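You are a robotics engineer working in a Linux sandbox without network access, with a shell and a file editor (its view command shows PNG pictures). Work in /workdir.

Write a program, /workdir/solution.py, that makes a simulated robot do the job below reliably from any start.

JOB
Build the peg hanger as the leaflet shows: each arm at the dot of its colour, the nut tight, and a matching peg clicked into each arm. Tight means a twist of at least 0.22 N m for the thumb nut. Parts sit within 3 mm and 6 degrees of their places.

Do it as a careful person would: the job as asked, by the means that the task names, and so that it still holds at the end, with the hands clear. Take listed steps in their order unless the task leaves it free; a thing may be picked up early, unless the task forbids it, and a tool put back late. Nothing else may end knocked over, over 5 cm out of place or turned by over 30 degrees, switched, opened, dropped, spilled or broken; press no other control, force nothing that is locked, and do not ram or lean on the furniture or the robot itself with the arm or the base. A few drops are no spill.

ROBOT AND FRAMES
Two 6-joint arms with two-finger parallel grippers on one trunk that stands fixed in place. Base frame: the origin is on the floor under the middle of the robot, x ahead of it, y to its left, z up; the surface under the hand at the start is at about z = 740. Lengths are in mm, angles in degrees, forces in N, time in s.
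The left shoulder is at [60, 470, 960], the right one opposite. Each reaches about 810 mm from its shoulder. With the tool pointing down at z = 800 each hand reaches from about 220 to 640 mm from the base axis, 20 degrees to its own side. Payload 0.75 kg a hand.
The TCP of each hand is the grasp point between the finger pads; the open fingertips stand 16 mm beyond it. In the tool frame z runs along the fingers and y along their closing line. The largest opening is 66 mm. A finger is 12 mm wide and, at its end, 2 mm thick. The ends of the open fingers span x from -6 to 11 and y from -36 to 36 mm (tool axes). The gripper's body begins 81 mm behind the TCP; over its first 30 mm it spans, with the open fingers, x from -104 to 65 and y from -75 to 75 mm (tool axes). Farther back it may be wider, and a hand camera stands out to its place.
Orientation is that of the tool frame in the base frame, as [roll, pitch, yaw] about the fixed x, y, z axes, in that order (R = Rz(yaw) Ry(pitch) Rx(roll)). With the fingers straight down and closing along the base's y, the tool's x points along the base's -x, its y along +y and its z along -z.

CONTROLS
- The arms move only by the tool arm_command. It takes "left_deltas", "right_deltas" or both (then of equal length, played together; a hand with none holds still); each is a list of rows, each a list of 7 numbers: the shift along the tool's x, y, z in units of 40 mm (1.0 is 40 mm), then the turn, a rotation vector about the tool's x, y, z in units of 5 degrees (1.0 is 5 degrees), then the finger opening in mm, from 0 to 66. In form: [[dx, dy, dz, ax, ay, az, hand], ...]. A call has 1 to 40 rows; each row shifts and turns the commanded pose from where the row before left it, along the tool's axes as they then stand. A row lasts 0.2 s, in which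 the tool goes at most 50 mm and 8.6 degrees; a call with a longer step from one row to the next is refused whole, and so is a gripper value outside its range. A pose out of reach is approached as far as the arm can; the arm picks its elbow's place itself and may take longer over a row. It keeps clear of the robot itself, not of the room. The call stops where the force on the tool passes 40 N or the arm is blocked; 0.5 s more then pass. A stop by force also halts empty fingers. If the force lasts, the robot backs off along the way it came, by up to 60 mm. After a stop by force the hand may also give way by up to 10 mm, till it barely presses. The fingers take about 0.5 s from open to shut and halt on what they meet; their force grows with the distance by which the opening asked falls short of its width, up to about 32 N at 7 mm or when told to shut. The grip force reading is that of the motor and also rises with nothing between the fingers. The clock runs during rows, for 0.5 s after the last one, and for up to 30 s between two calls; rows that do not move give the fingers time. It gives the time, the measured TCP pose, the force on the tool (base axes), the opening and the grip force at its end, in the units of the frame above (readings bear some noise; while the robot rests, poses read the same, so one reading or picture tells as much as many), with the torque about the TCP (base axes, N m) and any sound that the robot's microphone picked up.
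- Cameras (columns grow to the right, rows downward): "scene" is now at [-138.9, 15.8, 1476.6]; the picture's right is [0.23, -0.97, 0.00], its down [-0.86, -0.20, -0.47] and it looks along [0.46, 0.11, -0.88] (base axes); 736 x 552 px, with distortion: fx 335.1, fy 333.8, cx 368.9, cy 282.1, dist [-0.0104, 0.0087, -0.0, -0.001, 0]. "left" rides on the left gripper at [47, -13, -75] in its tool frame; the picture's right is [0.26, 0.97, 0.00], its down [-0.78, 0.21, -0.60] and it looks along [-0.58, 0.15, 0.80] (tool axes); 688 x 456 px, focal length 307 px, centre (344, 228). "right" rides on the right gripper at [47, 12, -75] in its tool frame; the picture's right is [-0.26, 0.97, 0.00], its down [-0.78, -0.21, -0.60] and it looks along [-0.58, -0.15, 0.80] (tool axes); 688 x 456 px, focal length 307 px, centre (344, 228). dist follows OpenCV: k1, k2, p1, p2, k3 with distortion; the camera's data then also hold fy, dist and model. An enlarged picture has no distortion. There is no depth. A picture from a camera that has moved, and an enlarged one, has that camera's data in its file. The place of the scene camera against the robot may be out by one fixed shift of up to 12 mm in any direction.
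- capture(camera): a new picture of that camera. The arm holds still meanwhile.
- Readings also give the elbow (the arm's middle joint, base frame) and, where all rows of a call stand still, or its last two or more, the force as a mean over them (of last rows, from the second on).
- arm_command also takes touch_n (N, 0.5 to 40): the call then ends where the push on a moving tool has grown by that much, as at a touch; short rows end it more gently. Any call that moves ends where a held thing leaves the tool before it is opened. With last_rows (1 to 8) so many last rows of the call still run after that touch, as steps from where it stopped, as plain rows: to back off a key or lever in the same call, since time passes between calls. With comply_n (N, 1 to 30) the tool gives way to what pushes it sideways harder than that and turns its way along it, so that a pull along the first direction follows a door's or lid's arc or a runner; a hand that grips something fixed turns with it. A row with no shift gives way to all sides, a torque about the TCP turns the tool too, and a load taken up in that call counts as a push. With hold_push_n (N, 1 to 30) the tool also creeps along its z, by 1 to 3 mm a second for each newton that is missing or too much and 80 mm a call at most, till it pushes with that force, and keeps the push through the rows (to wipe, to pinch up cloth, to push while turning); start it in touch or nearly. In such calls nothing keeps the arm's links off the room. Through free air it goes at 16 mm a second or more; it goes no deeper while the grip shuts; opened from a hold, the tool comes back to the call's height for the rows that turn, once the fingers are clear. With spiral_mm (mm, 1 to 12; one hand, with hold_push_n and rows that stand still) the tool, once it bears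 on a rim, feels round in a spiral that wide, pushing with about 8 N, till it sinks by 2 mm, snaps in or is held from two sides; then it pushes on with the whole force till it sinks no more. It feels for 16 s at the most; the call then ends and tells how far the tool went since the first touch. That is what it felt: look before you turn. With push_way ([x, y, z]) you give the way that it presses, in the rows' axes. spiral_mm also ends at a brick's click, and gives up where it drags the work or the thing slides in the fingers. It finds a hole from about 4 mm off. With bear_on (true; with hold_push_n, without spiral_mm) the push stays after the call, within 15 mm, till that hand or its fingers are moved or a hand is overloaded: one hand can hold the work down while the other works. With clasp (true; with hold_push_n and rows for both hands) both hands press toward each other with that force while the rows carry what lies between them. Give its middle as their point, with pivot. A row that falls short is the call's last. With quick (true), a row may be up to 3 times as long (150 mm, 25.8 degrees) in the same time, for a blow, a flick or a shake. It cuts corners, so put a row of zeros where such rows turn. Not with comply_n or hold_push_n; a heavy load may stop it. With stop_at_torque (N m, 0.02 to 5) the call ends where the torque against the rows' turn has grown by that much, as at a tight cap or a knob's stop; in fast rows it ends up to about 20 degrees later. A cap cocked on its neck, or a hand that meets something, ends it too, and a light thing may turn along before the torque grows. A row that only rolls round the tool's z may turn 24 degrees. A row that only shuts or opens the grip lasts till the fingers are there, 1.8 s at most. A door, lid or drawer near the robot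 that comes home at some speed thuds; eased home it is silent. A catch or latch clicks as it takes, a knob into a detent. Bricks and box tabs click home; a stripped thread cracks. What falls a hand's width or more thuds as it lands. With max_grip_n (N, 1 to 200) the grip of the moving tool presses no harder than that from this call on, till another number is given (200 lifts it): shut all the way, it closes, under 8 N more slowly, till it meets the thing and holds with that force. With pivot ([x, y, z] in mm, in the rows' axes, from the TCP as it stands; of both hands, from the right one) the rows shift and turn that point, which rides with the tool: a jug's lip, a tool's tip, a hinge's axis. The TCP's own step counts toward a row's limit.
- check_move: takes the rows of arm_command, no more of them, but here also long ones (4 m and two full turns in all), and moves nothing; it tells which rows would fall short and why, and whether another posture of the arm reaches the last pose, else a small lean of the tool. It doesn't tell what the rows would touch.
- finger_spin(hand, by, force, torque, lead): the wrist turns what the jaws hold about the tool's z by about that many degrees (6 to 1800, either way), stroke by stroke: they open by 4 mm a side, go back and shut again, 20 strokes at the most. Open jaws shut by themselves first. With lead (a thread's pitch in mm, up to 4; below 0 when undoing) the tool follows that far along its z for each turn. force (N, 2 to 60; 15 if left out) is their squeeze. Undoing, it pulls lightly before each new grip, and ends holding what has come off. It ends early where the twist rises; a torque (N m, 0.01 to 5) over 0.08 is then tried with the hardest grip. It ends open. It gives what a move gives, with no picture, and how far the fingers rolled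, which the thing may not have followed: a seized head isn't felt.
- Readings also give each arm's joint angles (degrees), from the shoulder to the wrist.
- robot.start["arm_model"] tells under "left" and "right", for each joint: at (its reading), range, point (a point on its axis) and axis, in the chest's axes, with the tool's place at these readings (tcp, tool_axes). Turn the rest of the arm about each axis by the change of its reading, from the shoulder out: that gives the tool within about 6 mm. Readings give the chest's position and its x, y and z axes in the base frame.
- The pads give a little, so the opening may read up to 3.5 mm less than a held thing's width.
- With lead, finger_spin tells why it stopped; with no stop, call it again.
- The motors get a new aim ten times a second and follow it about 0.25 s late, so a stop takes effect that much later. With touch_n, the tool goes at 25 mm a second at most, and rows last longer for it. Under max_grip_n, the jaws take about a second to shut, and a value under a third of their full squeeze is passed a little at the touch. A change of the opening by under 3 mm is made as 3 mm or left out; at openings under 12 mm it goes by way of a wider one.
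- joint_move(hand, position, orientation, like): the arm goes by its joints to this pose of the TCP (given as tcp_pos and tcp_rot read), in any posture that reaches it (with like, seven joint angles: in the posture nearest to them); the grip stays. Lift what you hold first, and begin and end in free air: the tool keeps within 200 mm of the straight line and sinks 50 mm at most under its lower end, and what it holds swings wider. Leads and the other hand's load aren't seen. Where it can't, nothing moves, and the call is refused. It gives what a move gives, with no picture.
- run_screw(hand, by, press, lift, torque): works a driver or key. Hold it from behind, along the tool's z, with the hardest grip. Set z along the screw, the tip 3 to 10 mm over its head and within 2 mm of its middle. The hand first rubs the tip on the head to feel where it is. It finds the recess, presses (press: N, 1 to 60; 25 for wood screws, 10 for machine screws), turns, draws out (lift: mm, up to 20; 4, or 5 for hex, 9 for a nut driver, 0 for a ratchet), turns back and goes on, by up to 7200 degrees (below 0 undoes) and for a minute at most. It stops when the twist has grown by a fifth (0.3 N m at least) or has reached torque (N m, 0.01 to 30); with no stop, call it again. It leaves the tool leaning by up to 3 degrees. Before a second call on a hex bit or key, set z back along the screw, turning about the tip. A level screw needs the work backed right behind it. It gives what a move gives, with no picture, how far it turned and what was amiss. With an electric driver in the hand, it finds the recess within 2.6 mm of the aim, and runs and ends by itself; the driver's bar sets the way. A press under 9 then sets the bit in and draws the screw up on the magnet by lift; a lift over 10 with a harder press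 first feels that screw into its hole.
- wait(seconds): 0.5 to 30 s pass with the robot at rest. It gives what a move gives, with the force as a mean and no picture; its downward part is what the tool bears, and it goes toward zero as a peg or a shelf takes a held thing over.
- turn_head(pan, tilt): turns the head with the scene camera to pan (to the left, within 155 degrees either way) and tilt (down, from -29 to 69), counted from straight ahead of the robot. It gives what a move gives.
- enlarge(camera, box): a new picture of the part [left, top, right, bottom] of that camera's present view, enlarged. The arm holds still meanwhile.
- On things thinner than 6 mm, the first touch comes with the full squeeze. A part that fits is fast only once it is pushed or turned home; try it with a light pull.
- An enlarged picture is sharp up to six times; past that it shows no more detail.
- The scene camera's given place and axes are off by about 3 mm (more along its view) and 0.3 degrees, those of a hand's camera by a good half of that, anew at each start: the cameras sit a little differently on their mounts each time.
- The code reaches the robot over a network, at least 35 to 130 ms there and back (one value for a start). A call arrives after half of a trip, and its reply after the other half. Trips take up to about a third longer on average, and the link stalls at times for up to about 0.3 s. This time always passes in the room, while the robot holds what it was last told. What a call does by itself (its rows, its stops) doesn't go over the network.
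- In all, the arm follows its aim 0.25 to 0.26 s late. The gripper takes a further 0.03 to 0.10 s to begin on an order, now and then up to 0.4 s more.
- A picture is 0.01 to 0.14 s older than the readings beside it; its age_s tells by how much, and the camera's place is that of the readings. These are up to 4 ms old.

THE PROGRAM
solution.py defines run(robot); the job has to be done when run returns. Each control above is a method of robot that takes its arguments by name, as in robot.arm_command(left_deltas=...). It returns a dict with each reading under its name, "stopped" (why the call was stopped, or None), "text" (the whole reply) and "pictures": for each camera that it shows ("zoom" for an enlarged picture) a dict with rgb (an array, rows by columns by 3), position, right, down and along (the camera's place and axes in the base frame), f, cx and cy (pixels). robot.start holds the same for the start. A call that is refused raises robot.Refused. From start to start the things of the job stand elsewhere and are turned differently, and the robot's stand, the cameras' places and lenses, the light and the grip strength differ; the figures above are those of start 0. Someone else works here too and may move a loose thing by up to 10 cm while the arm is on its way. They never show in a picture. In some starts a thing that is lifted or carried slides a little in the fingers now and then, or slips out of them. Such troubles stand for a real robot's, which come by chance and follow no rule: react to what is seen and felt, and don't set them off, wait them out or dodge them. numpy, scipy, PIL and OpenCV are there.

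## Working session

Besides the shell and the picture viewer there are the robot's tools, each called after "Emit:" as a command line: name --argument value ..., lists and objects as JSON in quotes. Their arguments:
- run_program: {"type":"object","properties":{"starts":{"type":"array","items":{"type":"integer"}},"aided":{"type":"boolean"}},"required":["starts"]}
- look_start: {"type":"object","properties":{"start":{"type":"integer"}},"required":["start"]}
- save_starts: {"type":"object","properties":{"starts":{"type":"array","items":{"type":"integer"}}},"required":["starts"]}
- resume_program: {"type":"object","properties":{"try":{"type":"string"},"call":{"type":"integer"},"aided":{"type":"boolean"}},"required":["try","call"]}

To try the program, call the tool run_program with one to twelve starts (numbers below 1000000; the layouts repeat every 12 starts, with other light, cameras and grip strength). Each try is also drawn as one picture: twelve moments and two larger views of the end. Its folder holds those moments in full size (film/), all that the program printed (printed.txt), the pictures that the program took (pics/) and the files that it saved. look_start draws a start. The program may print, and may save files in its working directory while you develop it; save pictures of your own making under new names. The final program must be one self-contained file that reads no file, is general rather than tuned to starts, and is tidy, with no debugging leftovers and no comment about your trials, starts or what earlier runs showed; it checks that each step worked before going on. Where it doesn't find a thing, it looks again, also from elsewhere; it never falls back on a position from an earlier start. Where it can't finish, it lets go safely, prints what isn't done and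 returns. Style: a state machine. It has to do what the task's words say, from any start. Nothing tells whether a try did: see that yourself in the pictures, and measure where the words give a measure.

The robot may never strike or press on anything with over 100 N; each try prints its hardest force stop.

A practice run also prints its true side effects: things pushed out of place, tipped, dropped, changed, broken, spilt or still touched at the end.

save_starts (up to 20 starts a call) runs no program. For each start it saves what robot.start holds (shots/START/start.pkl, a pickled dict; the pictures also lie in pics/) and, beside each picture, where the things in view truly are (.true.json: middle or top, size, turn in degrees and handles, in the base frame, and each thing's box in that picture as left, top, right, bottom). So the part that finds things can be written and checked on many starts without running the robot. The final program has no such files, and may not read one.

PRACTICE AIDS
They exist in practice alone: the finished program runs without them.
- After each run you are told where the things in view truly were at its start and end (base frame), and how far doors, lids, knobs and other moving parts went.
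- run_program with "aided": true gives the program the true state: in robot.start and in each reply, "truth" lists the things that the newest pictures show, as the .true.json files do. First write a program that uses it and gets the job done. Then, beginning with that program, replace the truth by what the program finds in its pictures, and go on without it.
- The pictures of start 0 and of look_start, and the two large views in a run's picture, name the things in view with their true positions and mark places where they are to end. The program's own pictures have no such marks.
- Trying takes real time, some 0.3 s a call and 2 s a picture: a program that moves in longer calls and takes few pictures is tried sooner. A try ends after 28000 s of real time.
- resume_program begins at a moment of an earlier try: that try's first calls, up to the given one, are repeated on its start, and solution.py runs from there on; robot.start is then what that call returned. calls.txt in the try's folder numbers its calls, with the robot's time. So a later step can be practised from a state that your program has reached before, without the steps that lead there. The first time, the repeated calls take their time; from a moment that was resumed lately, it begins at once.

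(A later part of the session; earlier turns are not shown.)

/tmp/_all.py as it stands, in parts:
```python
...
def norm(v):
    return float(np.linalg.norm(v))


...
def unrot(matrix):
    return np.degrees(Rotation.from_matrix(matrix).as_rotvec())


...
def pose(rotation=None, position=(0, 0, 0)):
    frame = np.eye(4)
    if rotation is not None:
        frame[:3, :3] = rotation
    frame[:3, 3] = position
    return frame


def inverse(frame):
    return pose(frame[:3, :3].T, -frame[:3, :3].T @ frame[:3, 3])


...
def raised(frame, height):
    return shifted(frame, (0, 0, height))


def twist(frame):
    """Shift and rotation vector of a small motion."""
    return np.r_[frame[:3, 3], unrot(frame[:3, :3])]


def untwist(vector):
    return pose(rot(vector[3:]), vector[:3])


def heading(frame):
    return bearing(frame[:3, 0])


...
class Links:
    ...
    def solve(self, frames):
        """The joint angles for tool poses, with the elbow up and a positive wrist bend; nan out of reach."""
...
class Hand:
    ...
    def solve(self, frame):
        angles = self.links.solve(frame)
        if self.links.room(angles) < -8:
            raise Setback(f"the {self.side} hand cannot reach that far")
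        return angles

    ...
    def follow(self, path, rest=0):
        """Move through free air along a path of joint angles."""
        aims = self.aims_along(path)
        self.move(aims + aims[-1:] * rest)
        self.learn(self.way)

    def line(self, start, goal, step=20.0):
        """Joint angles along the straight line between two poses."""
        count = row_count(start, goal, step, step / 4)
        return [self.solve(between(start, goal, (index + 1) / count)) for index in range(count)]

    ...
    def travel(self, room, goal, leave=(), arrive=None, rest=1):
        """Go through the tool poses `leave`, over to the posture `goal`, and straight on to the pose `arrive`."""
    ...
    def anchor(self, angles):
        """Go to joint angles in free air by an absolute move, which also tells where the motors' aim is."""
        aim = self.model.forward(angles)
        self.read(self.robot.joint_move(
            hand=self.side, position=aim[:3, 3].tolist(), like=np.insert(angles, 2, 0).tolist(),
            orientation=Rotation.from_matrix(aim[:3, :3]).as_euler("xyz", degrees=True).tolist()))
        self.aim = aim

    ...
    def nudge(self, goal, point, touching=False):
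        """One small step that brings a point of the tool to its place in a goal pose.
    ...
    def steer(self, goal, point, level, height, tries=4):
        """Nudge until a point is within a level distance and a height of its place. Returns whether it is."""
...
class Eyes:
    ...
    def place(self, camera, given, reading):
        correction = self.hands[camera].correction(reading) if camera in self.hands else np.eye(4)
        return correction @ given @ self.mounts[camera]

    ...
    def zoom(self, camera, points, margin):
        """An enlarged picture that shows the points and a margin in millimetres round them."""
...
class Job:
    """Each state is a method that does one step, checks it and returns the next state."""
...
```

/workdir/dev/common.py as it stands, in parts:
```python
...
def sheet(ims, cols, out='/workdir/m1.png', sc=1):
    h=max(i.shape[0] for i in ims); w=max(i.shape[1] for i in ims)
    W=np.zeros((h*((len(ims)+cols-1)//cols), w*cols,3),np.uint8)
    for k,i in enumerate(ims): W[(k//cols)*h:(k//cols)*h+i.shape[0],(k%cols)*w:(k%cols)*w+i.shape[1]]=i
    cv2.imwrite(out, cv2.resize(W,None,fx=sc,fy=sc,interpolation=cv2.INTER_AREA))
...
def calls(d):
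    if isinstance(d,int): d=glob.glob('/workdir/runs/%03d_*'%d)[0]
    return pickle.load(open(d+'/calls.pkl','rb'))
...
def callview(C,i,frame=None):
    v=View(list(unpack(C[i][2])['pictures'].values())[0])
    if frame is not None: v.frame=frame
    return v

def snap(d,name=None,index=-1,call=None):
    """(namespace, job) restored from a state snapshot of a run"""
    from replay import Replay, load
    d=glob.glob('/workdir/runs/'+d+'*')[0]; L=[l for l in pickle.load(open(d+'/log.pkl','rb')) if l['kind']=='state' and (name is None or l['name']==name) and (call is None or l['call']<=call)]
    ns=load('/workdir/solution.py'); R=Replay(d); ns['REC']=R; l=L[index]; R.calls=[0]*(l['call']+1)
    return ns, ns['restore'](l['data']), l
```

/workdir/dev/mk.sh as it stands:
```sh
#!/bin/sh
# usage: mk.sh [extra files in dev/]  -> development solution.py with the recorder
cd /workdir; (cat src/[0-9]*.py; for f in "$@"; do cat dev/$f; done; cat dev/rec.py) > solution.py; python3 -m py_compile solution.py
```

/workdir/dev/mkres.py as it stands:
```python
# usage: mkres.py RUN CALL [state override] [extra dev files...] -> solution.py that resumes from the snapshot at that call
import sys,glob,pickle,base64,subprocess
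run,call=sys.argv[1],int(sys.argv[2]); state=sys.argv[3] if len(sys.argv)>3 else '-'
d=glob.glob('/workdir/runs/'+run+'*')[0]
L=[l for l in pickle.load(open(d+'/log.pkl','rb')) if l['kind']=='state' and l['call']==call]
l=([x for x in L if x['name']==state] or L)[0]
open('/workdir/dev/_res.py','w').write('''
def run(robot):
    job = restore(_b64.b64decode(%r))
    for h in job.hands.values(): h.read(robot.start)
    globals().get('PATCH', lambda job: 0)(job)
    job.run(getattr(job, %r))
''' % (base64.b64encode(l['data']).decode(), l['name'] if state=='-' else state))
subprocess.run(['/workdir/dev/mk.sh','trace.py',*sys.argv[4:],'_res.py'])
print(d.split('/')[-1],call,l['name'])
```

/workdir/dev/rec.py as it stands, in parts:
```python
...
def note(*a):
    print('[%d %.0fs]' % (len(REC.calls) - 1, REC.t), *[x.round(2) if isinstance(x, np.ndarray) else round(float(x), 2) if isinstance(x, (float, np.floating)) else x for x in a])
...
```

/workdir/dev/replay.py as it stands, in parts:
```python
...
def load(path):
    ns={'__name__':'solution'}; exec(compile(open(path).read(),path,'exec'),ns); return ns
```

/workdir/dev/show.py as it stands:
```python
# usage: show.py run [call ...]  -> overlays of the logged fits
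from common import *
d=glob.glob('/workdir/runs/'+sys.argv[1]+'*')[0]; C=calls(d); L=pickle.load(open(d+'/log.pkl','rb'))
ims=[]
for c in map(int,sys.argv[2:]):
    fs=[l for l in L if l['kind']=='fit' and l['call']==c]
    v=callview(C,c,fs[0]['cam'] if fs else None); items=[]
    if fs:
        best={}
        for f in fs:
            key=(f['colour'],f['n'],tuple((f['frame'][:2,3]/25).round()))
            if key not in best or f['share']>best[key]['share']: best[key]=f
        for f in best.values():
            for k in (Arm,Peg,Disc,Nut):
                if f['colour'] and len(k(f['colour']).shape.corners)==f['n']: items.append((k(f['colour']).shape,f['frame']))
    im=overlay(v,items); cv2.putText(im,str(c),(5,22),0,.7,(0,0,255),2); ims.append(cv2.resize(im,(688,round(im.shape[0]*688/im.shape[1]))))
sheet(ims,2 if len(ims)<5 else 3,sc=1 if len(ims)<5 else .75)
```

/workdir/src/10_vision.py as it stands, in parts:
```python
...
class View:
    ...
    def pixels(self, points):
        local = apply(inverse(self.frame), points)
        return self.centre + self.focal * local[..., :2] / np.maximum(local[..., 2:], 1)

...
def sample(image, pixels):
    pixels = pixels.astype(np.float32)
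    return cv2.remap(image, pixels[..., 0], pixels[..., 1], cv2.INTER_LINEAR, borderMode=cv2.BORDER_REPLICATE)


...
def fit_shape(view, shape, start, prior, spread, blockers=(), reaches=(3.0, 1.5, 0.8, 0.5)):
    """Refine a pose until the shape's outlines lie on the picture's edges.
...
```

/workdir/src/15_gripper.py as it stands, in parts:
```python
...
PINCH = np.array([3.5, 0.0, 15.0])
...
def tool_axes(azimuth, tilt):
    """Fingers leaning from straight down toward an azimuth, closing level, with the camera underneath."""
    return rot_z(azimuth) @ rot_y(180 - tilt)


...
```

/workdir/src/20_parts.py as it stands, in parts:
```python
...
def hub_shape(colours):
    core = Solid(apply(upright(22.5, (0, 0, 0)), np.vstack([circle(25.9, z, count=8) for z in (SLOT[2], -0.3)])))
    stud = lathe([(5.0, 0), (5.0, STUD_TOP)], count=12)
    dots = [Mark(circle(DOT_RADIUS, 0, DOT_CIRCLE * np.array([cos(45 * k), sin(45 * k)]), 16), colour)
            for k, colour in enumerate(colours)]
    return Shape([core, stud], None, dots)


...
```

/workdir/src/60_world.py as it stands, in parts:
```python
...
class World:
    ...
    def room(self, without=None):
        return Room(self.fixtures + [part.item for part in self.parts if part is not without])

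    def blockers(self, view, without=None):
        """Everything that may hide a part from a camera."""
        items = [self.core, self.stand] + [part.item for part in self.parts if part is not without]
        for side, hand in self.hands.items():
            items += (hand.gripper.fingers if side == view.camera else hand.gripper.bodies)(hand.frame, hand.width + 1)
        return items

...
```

View /workdir/runs/012_start0/film.png

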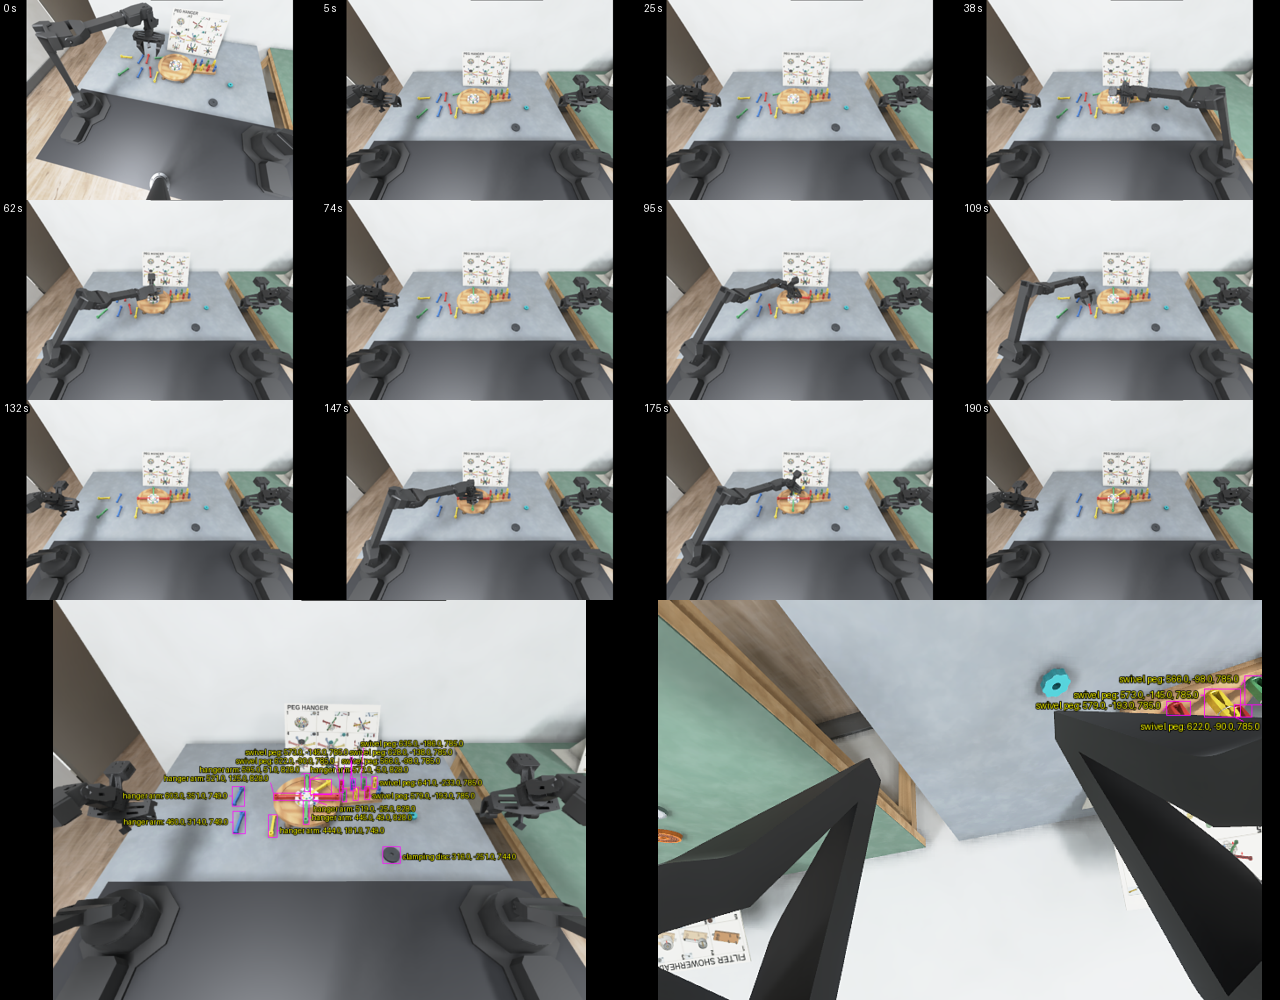

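```bash
cd /workdir/dev && cat > a1.py <<'E'
from common import *
def track(d,side,lo,hi):
    C=calls(d); aim=None
    for i,(n,kw,rep) in enumerate(C):
        if isinstance(rep,str): continue
        if n=='joint_move' and kw['hand']==side:
            aim=pose(Rotation.from_euler('xyz',kw['orientation'],degrees=True).as_matrix(),kw['position'])
        if n=='arm_command' and side+'_deltas' in kw:
            for r in kw[side+'_deltas']: aim=aim@untwist(np.r_[np.array(r[:3])*40,np.array(r[3:6])*5])
            T=pose(Rotation.from_euler('xyz',rep[side+'_tcp_rot'],degrees=True).as_matrix(),rep[side+'_tcp_pos'])
            if lo<=i<=hi:
                g=np.r_[aim[:3,3]-T[:3,3],unrot(aim[:3,:3]@T[:3,:3].T)]
                print(i,len(kw[side+'_deltas']),g,round(norm(g[:3]),1),round(norm(g[3:]),1),rep[side+'_ft_force'],[l[:150] for l in rep['text'].split('\n') if ':' not in l[:25]])
if __name__=='__main__':
    track('../runs/012_start0','left',61,68); track('../runs/012_start0','left',83,88); track('../runs/012_start3','right',58,64)
    print(calls('../runs/012_start0')[65][2]['text'])
E
python3 a1.py; python3 show.py 012_start0 48 89 113 133; cp ../m1.png ../m2.png;  python3 show.py 012_start0 37 57 100 121 
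```

```text
61 1 [ 2.51 -2.66 11.12 -0.89 -0.92  0.23] 11.7 1.3 [-4.2, 3.9, 1.5] ["left joints allow a turn about the tool's z of: [90.0, -250.0]"]
62 1 [ 4.07  0.29  6.62 -0.65 -0.35  0.68] 7.8 1.0 [-0.1, -0.8, 3.5] ["left joints allow a turn about the tool's z of: [90.0, -260.0]"]
63 1 [ 3.83  0.7   4.5  -0.32 -0.23  0.48] 6.0 0.6 [3.2, -2.1, 3.6] ["left joints allow a turn about the tool's z of: [90.0, -260.0]"]
64 2 [ 0.55  6.64 -6.25  1.54 -0.19 -0.47] 9.1 1.6 [9.4, -11.4, 6.1] ["left joints allow a turn about the tool's z of: [90.0, -260.0]"]
65 1 [ 0.95  6.84 -6.65  1.54 -0.13 -0.25] 9.6 1.6 [1.8, -1.3, -0.3] ["left hand out of reach, approached as far as the arm can: row 1 (row 1: the arm can't take that pose from this posture; short by 0.0 mm and 3.0 degree", "left joints allow a turn about the tool's z of: [90.0, -260.0]"]
66 18 [ 6.45 -3.49 29.98  2.84 -0.26  0.28] 30.9 2.9 [5.6, 0.6, 2.3] ["left joints allow a turn about the tool's z of: [170.0, -180.0]"]
68 25 [ 5.02 -0.63 15.16  2.22  0.51 -0.58] 16.0 2.4 [-0.6, 1.6, 2.0] ["left joints allow a turn about the tool's z of: [30.0, -320.0]"]
83 1 [ 5.21 -5.28 12.6   1.74  0.25 -0.63] 14.6 1.9 [-8.3, 5.1, 2.2] ["left joints allow a turn about the tool's z of: [100.0, -240.0]"]
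84 1 [ 6.   -2.59 10.49  2.15  0.6  -0.29] 12.4 2.3 [-12.0, 4.9, 2.0] ["left joints allow a turn about the tool's z of: [100.0, -240.0]"]
85 2 [ 4.97  7.7   4.    3.65  0.9  -0.74] 10.0 3.8 [2.8, -6.1, 4.8] ["left joints allow a turn about the tool's z of: [100.0, -240.0]"]
86 1 [ 3.27 -1.6  10.74  2.23  0.76 -0.55] 11.3 2.4 [1.6, 0.3, 4.2] ["left joints allow a turn about the tool's z of: [110.0, -240.0]"]
87 1 [ 3.07 -1.5  10.84  2.33  0.76 -0.55] 11.4 2.5 [3.4, -1.4, 1.6] ["left joints allow a turn about the tool's z of: [110.0, -240.0]"]
88 15 [ 7.17 -2.9  29.63  2.75 -0.13  0.04] 30.6 2.8 [5.8, 0.0, 2.5] ["left joints allow a turn about the tool's z of: [170.0, -180.0]"]
58 1 [ 3.85  1.01  7.61  1.03 -0.81  0.01] 8.6 1.3 [-5.9, -5.1, 2.1] ["right joints allow a turn about the tool's z of: [110.0, -230.0]"]
59 1 [ 3.68  0.13  7.    0.48 -1.   -0.01] 7.9 1.1 [-6.4, -5.8, 2.4] ["right joints allow a turn about the tool's z of: [110.0, -230.0]"]
60 2 [-8.47  2.47 -6.03  0.02  1.59  0.06] 10.7 1.6 [17.2, 12.3, 6.2] ["right joints allow a turn about the tool's z of: [110.0, -230.0]"]
61 1 [ 0.87  0.27  3.59  0.45 -0.43 -0.01] 3.7 0.6 [3.4, 4.1, 4.2] ["right joints allow a turn about the tool's z of: [110.0, -230.0]"]
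62 1 [ 0.17  0.27  3.69  0.46 -0.13  0.09] 3.7 0.5 [2.6, 2.7, -0.4] ["right joints allow a turn about the tool's z of: [110.0, -230.0]"]
63 18 [-2.67 -1.97  2.16  0.2  -0.93 -0.21] 4.0 1.0 [8.0, 0.1, 3.1] ["right joints allow a turn about the tool's z of: [170.0, -170.0]"]
time_s: 98.2
left_tcp_pos: [514.9, -4.7, 842.9]
left_tcp_rot: [179.6, 48.9, 88.1]
left_ft_force: [1.8, -1.3, -0.3]
left_mean force: [-4.61, 2.8, -0.31]
left_moment: [0.07, 0.07, -0.09]
left_grip_width: 21.9
left_finger_force: 0.0
left_joint angles: [35.3, 55.6, 0.0, 55.2, 53.3, 51.2, -84.8]
left_elbow: [289.0, 308.0, 1081.0]
left hand out of reach, approached as far as the arm can: row 1 (row 1: the arm can't take that pose from this posture; short by 0.0 mm and 3.0 degrees)
right_tcp_pos: [295.0, -477.0, 991.9]
right_tcp_rot: [-178.1, 21.2, -179.9]
right_ft_force: [1.7, 1.2, -0.7]
right_mean force: [1.46, 0.0, -0.22]
right_moment: [-0.01, -0.03, -0.06]
right_grip_width: 66.0
right_finger_force: 0.1
right_joint angles: [-0.1, -36.7, 0.0, 137.8, -2.2, 57.7, 0.9]
right_elbow: [-71.0, -470.0, 1236.0]
left joints allow a turn about the tool's z of: [90.0, -260.0]
chest position: [0.1, -0.1, 960.0]
chest axes: [[1.0, 0.0, 0.0], [0.0, 1.0, 0.0], [0.0, 0.0, 1.0]]
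head pan, tilt: [0.1, 48.0]
```

View /workdir/m2.png

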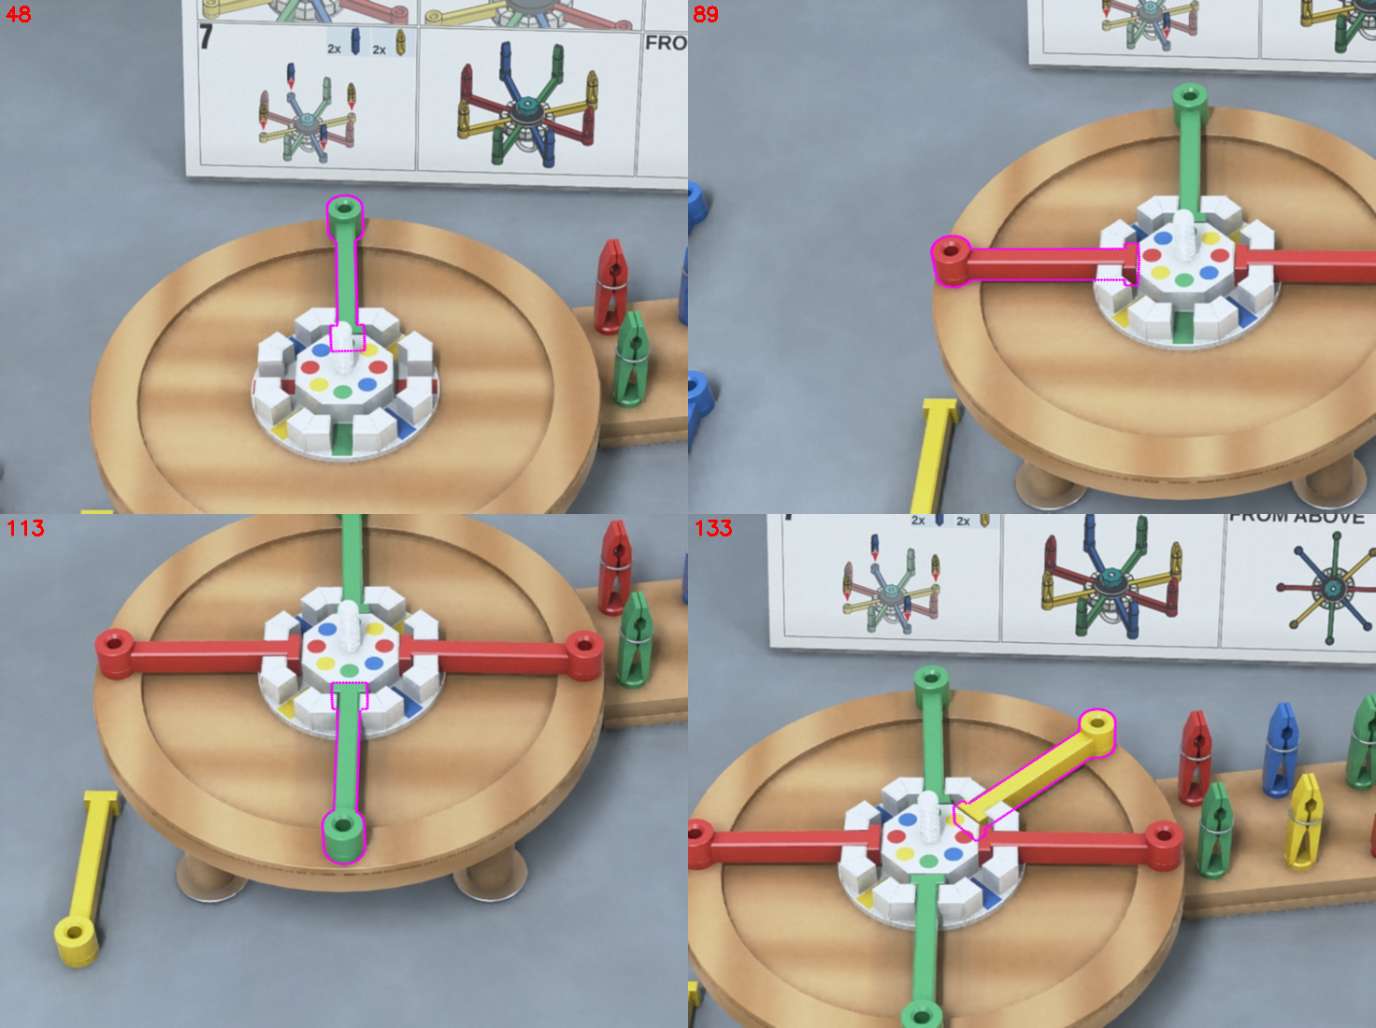

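View /workdir/m1.png

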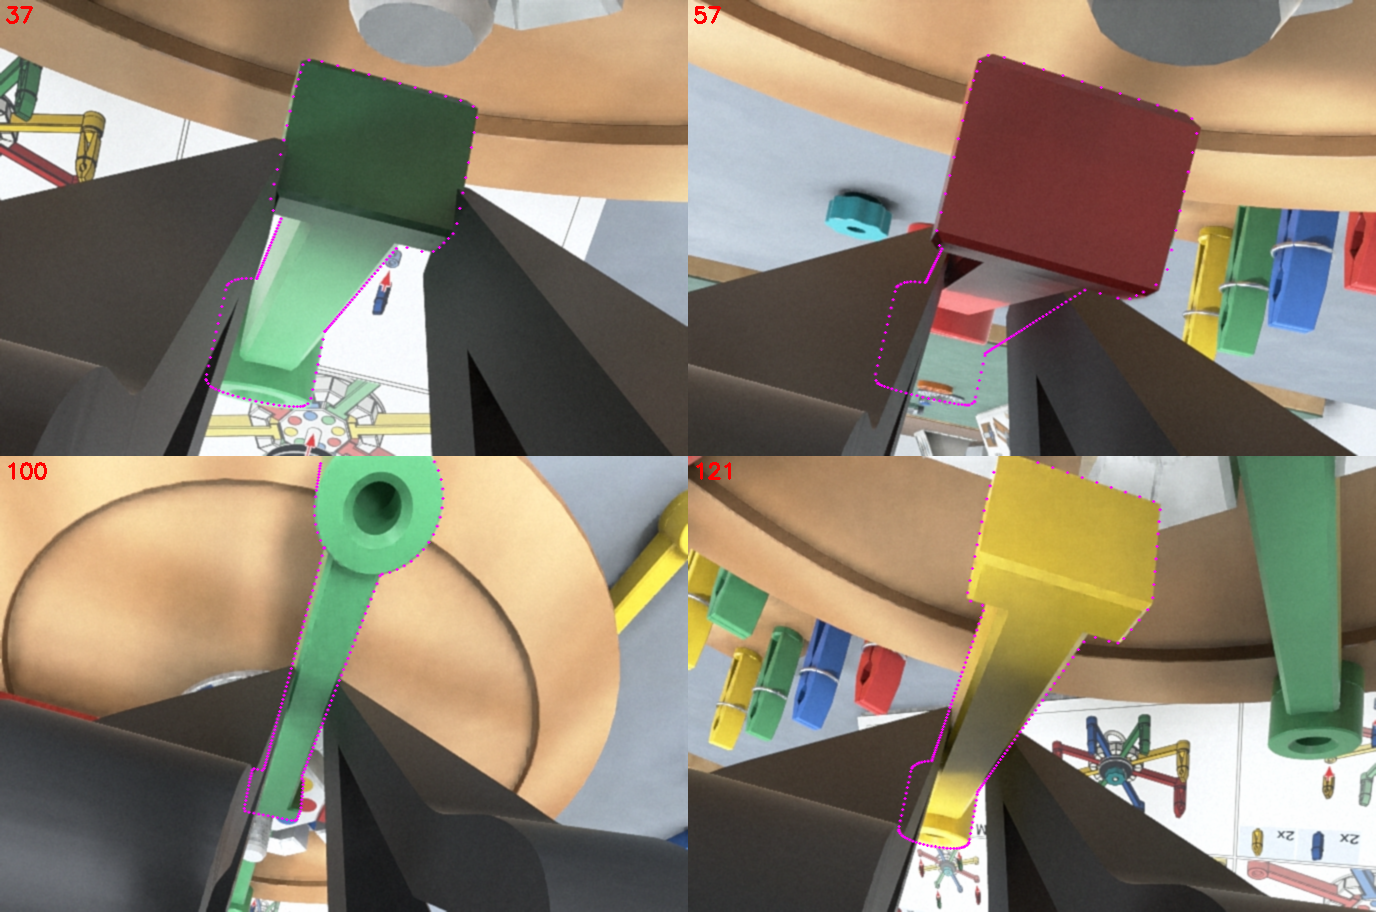

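```bash
cd /workdir/dev && cat > a2.py <<'E'
from common import *
for d in sorted(glob.glob('../runs/0*')):
    if not os.path.exists(d+'/calls.pkl'): continue
    for i,(n,kw,rep) in enumerate(calls(d)):
        if isinstance(rep,str): print(d,i,rep[:200]); continue
        for l in rep.get('text','').split('\n'):
            if 'reach' in l or 'sound' in l or 'heard' in l or 'click' in l or 'thud' in l:
                s=l.split()[0]; print(d[8:],i,n,len(kw.get(s+'_deltas',[])),l[:230],rep.get(s+'_joint angles'))
s=pickle.load(open('/workdir/shots/0/start.pkl','rb')); m=s['arm_model']['left']; print(m['range'],m['slides'])
print([k for k in calls('../runs/012_start0')[65][2]])
E
python3 a2.py | tail -40; sed -n 1,12p ../runs/012_start0/calls.txt | cut -c1-200
```

```text
012_start0 65 arm_command 1 left hand out of reach, approached as far as the arm can: row 1 (row 1: the arm can't take that pose from this posture; short by 0.0 mm and 3.0 degrees) [35.3, 55.6, 0.0, 55.2, 53.3, 51.2, -84.8]
[[-175.0, 175.0], [-104.0, 70.0], [0.0, 0.0], [2.0, 178.0], [-175.0, 175.0], [-105.0, 126.0], [-175.0, 175.0]] [False, False, False, False, False, False, False]
['stopped', 'text', 'time_s', 'left_tcp_pos', 'left_tcp_rot', 'left_ft_force', 'left_mean force', 'left_moment', 'left_grip_width', 'left_finger_force', 'left_joint angles', 'left_elbow', 'left hand out of reach, approached as far as the arm can', 'right_tcp_pos', 'right_tcp_rot', 'right_ft_force', 'right_mean force', 'right_moment', 'right_grip_width', 'right_finger_force', 'right_joint angles', 'right_elbow', "left joints allow a turn about the tool's z of", 'chest position', 'chest axes', 'head pan, tilt', 'pictures']
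1 2.1 s joint_move
2 3.9 s joint_move
3 5.1 s turn_head
4 5.2 s capture
5 5.4 s enlarge
6 8.7 s arm_command
7 8.8 s enlarge
8 11.1 s arm_command
9 11.2 s enlarge
10 14.4 s arm_command
11 14.5 s enlarge
12 18.2 s arm_command
```

```bash
cd /workdir/dev && cat > a3.py <<'E'
from common import *
ims=[]
for run,cs in (('012_start0',(48,67,89,113,133)),('012_start3',(64,))):
    ns,job,l=snap(run,'choose',0); C=calls('../runs/'+run); L=pickle.load(open('../runs/'+run+'/log.pkl','rb'))
    sh=hub_shape([m.colour for m in job.world.core[0].marks]); H=job.world.hub; print(run,H[:3,3],heading(H),job.eyes.known.round(2).tolist())
    cam=[f for f in L if f['kind']=='fit' and f['call']==cs[0]][0]['cam']
    for c in (5,)+cs:
        v=callview(C,c); v.frame=job.eyes.place('scene',v.frame,None)
        f=fit_shape(v,sh,H,H,(5,5,.05,.1,.1,5)); print(c,round(f.share,2),twist(inverse(H)@f.frame))
        if c in(5,cs[-1]):
            # rectified top view at rim height
            x,y=np.meshgrid(np.arange(70,-70,-.35),np.arange(140,-140,-.35),indexing='ij'); P=np.stack([x+H[0,3],y+H[1,3],np.full_like(x,817)],-1)
            ims.append(sample(v.rgb,v.pixels(P)).astype(np.uint8)[:,:,::-1].copy())
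sheet(ims,2)
E
python3 a3.py
```

```text
012_start0 [524.49  54.16 831.02] 0.46244719825955427 [[-0.83, -0.02, 0.11, 0.94, 0.12, -0.13], [-0.31, -0.04, 0.08, 2.34, -3.29, -1.28], [1.3, 0.92, -1.51, -1.36, -0.88, -1.79], [0.87, -0.6, 2.51, -0.07, 0.04, 0.01], [-0.96, 0.07, 4.84, 0.04, 0.06, 0.06], [0.37, -0.03, 0.76, 0.04, -0.12, -0.14], [0.85, 0.81, 0.02, 0.0, 0.04, 0.07]]
5 0.97 [ 0.   -0.    0.   -0.01  0.   -0.12]
48 0.97 [-0.6   0.26 -0.   -0.01  0.   -0.06]
67 0.97 [-0.34  0.9  -0.   -0.01  0.   -0.93]
89 0.97 [-0.53  0.89  0.   -0.01  0.   -0.55]
113 0.98 [ 0.63 -0.99 -0.   -0.01  0.01  0.24]
133 0.97 [ 0.68 -0.92 -0.   -0.01  0.01 -0.66]
012_start3 [524.04 -50.22 831.01] -0.027612108636571066 [[-0.82, 0.14, 0.01, 1.95, -0.32, -0.15], [0.05, 0.21, -0.16, -0.05, -1.51, 1.71], [0.58, -0.08, -0.95, -1.38, 0.44, -0.69], [0.22, 0.25, 0.21, -0.24, 0.18, 0.13], [-0.14, -0.16, -1.72, -0.07, -0.03, -0.01], [2.87, -2.46, 6.69, -0.05, 0.08, -0.07], [0.37, 0.05, 0.01, -0.04, 0.08, 0.04]]
5 0.97 [-0.    0.    0.    0.   -0.01 -0.03]
64 0.98 [ 0.04 -0.76  0.    0.   -0.01 -1.88]
```

View /workdir/m1.png

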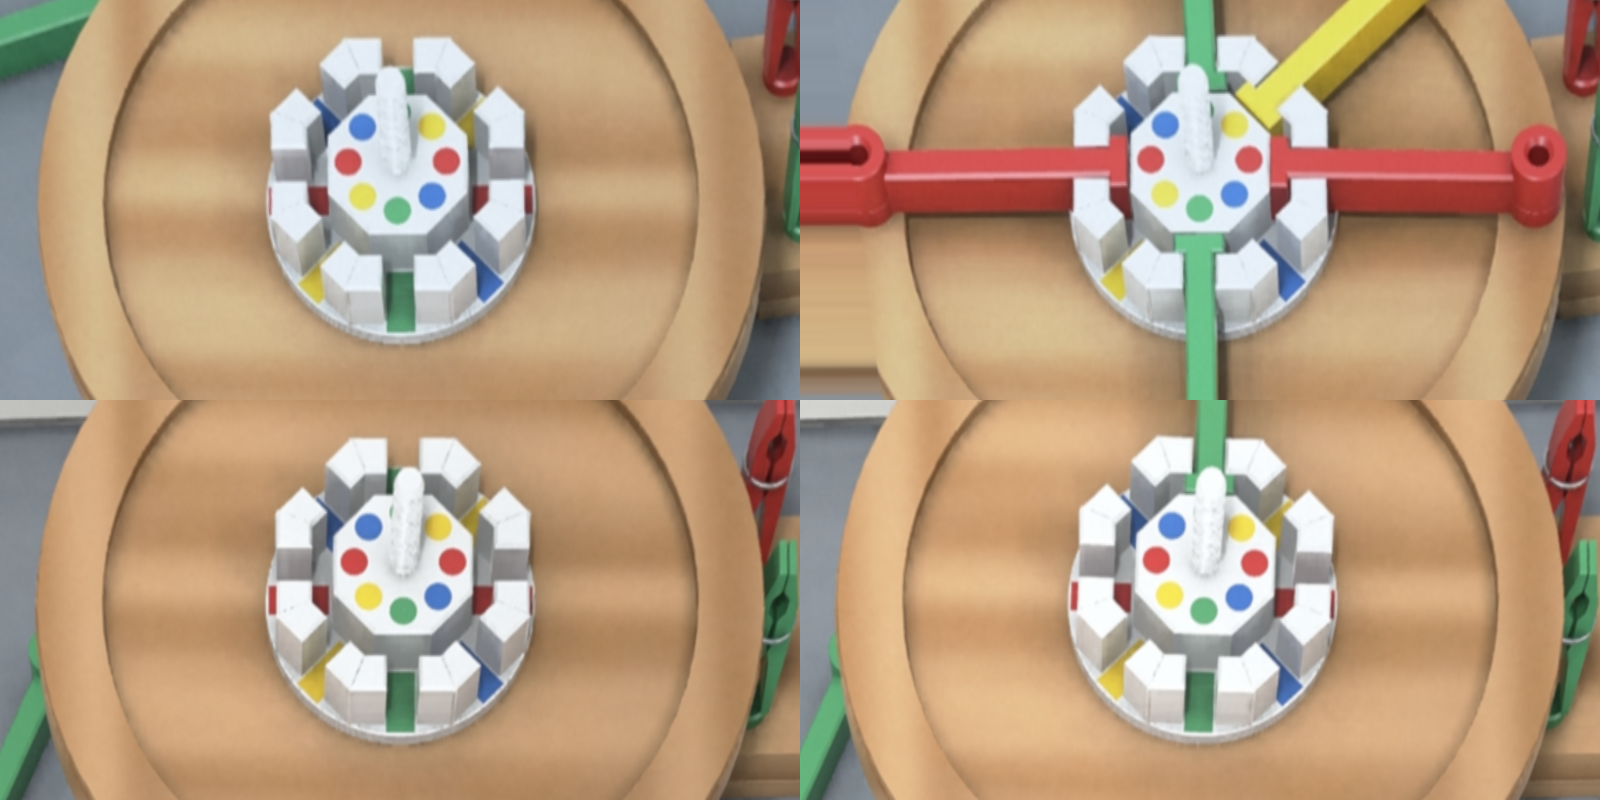

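```bash
cd /workdir && cat > dev/x1.py <<'E'
def _exp(self):
    w=self.world; H=self.hands['left']; H.anchor(H.parking); H.opening=0
    def hub():
        v=self.eyes.zoom('scene',w.hub[None,:3,3],130); f=fit_shape(v,w.core[0],w.hub,w.hub,(3,3,.05,.1,.1,15),w.blockers(v)[2:],(5,3,1.5,.5))
    def at(x,z): return pose(tool_axes(-40,22),w.hub[:3,3]+(x,98,z))@pose(None,-PINCH)
    hub()
    H.travel(w.room(),H.solve(at(-22,45)),arrive=at(-22,-5)); H.steer(at(-22,-5),PINCH,1.5,1)
    for x in (-10,-3,4,11):
        H.nudge(at(x,-5),PINCH,touching=True); note(H.force,H.moment); hub()
    H.nudge(at(-15,-5),PINCH,touching=True); hub()
    H.follow(H.line(H.frame,raised(H.frame,50)))
    hub()
Job.exp=_exp
E
python3 dev/mkres.py 012_start0 133 exp x1.py
```

```text
012_start0 133 recover
```

Emit:
resume_program --try "012_start0" --call 133

```text
start 0: the program ran to its end; ended at 205 s after 19 calls; force stops 0; side effects: none; picture: runs/013_start0/film.png
truly, at the start (base frame, mm): hanger arm middle [618.0, 296.0, 749.0], turned 5.0 degrees; hanger arm middle [444.0, 181.0, 749.0], turned 179.0 degrees; hanger arm middle [438.0, 443.0, 749.0], turned 150.0 degrees; hanger arm middle [603.0, 351.0, 749.0], turned -8.0 degrees; hanger arm middle [482.0, 236.0, 749.0], turned 18.0 degrees; hanger arm middle [600.0, 480.0, 749.0], turned 94.0 degrees; hanger arm middle [655.0, 192.0, 749.0], turned -72.0 degrees; hanger arm middle [460.0, 314.0, 749.0], turned -4.0 degrees; clamping disc middle [316.0, -251.0, 744.0], turned -135.0 degrees; swivel peg middle [579.0, -193.0, 785.0], turned -82.0 degrees; swivel peg middle [641.0, -233.0, 785.0], turned -82.0 degrees; swivel peg middle [566.0, -98.0, 785.0], turned -82.0 degrees; swivel peg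 middle [628.0, -138.0, 785.0], turned -82.0 degrees; swivel peg middle [622.0, -90.0, 785.0], turned -82.0 degrees; swivel peg middle [573.0, -145.0, 785.0], turned -82.0 degrees; swivel peg middle [635.0, -186.0, 785.0], turned -82.0 degrees
truly, at the end (base frame, mm): hanger arm middle [519.0, -25.0, 828.0], turned -91.0 degrees; hanger arm middle [444.0, 181.0, 749.0], turned 179.0 degrees; hanger arm middle [445.0, 50.0, 828.0], turned -179.0 degrees; hanger arm middle [603.0, 351.0, 749.0], turned -8.0 degrees; hanger arm middle [525.0, 124.0, 828.0], turned 84.0 degrees; hanger arm middle [572.0, -5.0, 828.0], turned -46.0 degrees; hanger arm middle [595.0, 49.0, 828.0], turned 1.0 degrees; hanger arm middle [460.0, 314.0, 749.0], turned -4.0 degrees; clamping disc middle [316.0, -251.0, 744.0], turned -135.0 degrees; swivel peg middle [579.0, -193.0, 785.0], turned -82.0 degrees; swivel peg middle [641.0, -233.0, 785.0], turned -82.0 degrees; swivel peg middle [566.0, -98.0, 785.0], turned -82.0 degrees; swivel peg middle [628.0, -138.0, 785.0], turned -82.0 degrees; swivel peg middle [622.0, -90.0, 785.0], turned -82.0 degrees; swivel peg middle [573.0, -145.0, 785.0], turned -82.0 degrees; swivel peg middle [635.0, -186.0, 785.0], turned -82.0 degrees
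0.02 -1.99 -0.31 -0.27 -0.11] dq [ 0.14  0.17  0.05  0.6  -0.59 -0.42] way [ 1  1  1  1 -1 -1] bias [-0.05  0.22 -0.94  0.11  0.33  0.06] Fz 2.5
[5 197s]    nudge [-0.28  0.11 -1.77 -0.46 -0.53  0.06] dq [-0.08  0.03 -0.01 -0.08 -0.32  0.13] way [-1  1  1  1 -1 -1] bias [-0.1   0.22 -0.93  0.29  0.24 -0.18] Fz 2.6
[6 198s]    nudge [ 2.7  -0.8   3.04 -0.42 -0.54  0.11] dq [-0.1   0.01 -1.1  -0.11  1.1   0.07] way [-1  1 -1 -1  1  1] bias [ 0.    0.35 -0.66  0.24  0.46 -0.16] Fz 1.4
[7 199s]    nudge [ 0.65 -0.88  0.3   0.06  0.26  0.24] dq [ 0.14  0.41 -0.41 -0.12  0.92  0.4 ] way [ 1  1 -1 -1  1  1] bias [-0.04  0.17 -0.25  0.29  0.15 -0.51] Fz 0.8
[8 200s]    nudge! [-2.08 -0.12  0.4   0.19  0.04 -0.37] dq [-0.72  1.15 -2.1   0.39  0.9  -1.6 ] way [-1  1 -1  1  1 -1] bias [-0.04  0.17 -0.25  0.29  0.15 -0.51] Fz 0.5
[8 200s] [-9.6  5.3  0.5] [-0.15 -0.23  0.  ]
[9 200s]    fit scene None 0.97 112 [ 0.7  -0.99  0.   -0.01  0.   -0.68] sd [0.09 0.07 0.05 0.1  0.1  0.25]
[10 201s]    nudge! [-2.1  -0.08 -0.17  0.19  0.06 -0.45] dq [-0.49  1.04 -1.79  0.29  0.79 -0.72] way [-1  1 -1  1  1 -1] bias [-0.04  0.17 -0.25  0.29  0.15 -0.51] Fz 0.2
[10 201s] [-10.6   5.3   0.2] [-0.09 -0.24  0.02]
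[11 201s]    fit scene None 0.97 112 [ 0.29 -0.82  0.   -0.01  0.01 -1.75] sd [0.09 0.07 0.05 0.1  0.1  0.24]
[12 202s]    nudge! [-7.48 -2.01 -2.5   0.42  0.92 -0.76] dq [-0.08  1.06 -1.68  0.51  1.49 -0.58] way [-1  1 -1  1  1 -1] bias [-0.04  0.17 -0.25  0.29  0.15 -0.51] Fz 3.7
[12 202s] [-18.6   9.8   3.7] [-0.08 -0.16 -0.04]
[13 202s]    fit scene None 0.98 114 [ 0.12 -0.84 -0.   -0.01  0.01 -2.35] sd [0.09 0.07 0.05 0.1  0.1  0.24]
[14 203s]    nudge! [-14.    -3.35  -3.71   0.63   1.54  -1.05] dq [-0.01  0.64 -1.08  0.31  1.09 -0.41] way [-1  1 -1 -1  1 -1] bias [-0.04  0.17 -0.25  0.29  0.15 -0.51] Fz 5.7
[14 203s] [-29.2  13.9   5.7] [-0.06 -0.17 -0.01]
[15 203s]    fit scene None 0.98 114 [ 0.31 -0.92 -0.   -0.01  0.02 -2.64] sd [0.09 0.07 0.05 0.1  0.1  0.25]
[16 204s]    nudge! [ 0.68  0.3  -0.36  0.34  0.34 -0.55] dq [ 0.65 -2.86  4.83 -0.99 -3.21  1.54] way [ 1 -1  1 -1 -1  1] bias [-0.04  0.17 -0.25  0.29  0.15 -0.51] Fz -1.5
[17 204s]    fit scene None 0.97 112 [ 0.18 -0.86  0.   -0.01  0.01 -1.94] sd [0.09 0.07 0.05 0.1  0.1  0.24]
[18 205s]    follow 3 [-0.61 -0.29 -0.09 -0.03 -0.09 -0.36] bias [ 0.    0.09 -0.21 -0.14  0.19  0.42]
[19 205s]    fit scene None 0.97 112 [ 0.18 -0.88  0.   -0.01  0.   -1.95] sd [0.09 0.07 0.05 0.1  0.1  0.24]
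real time 47
```

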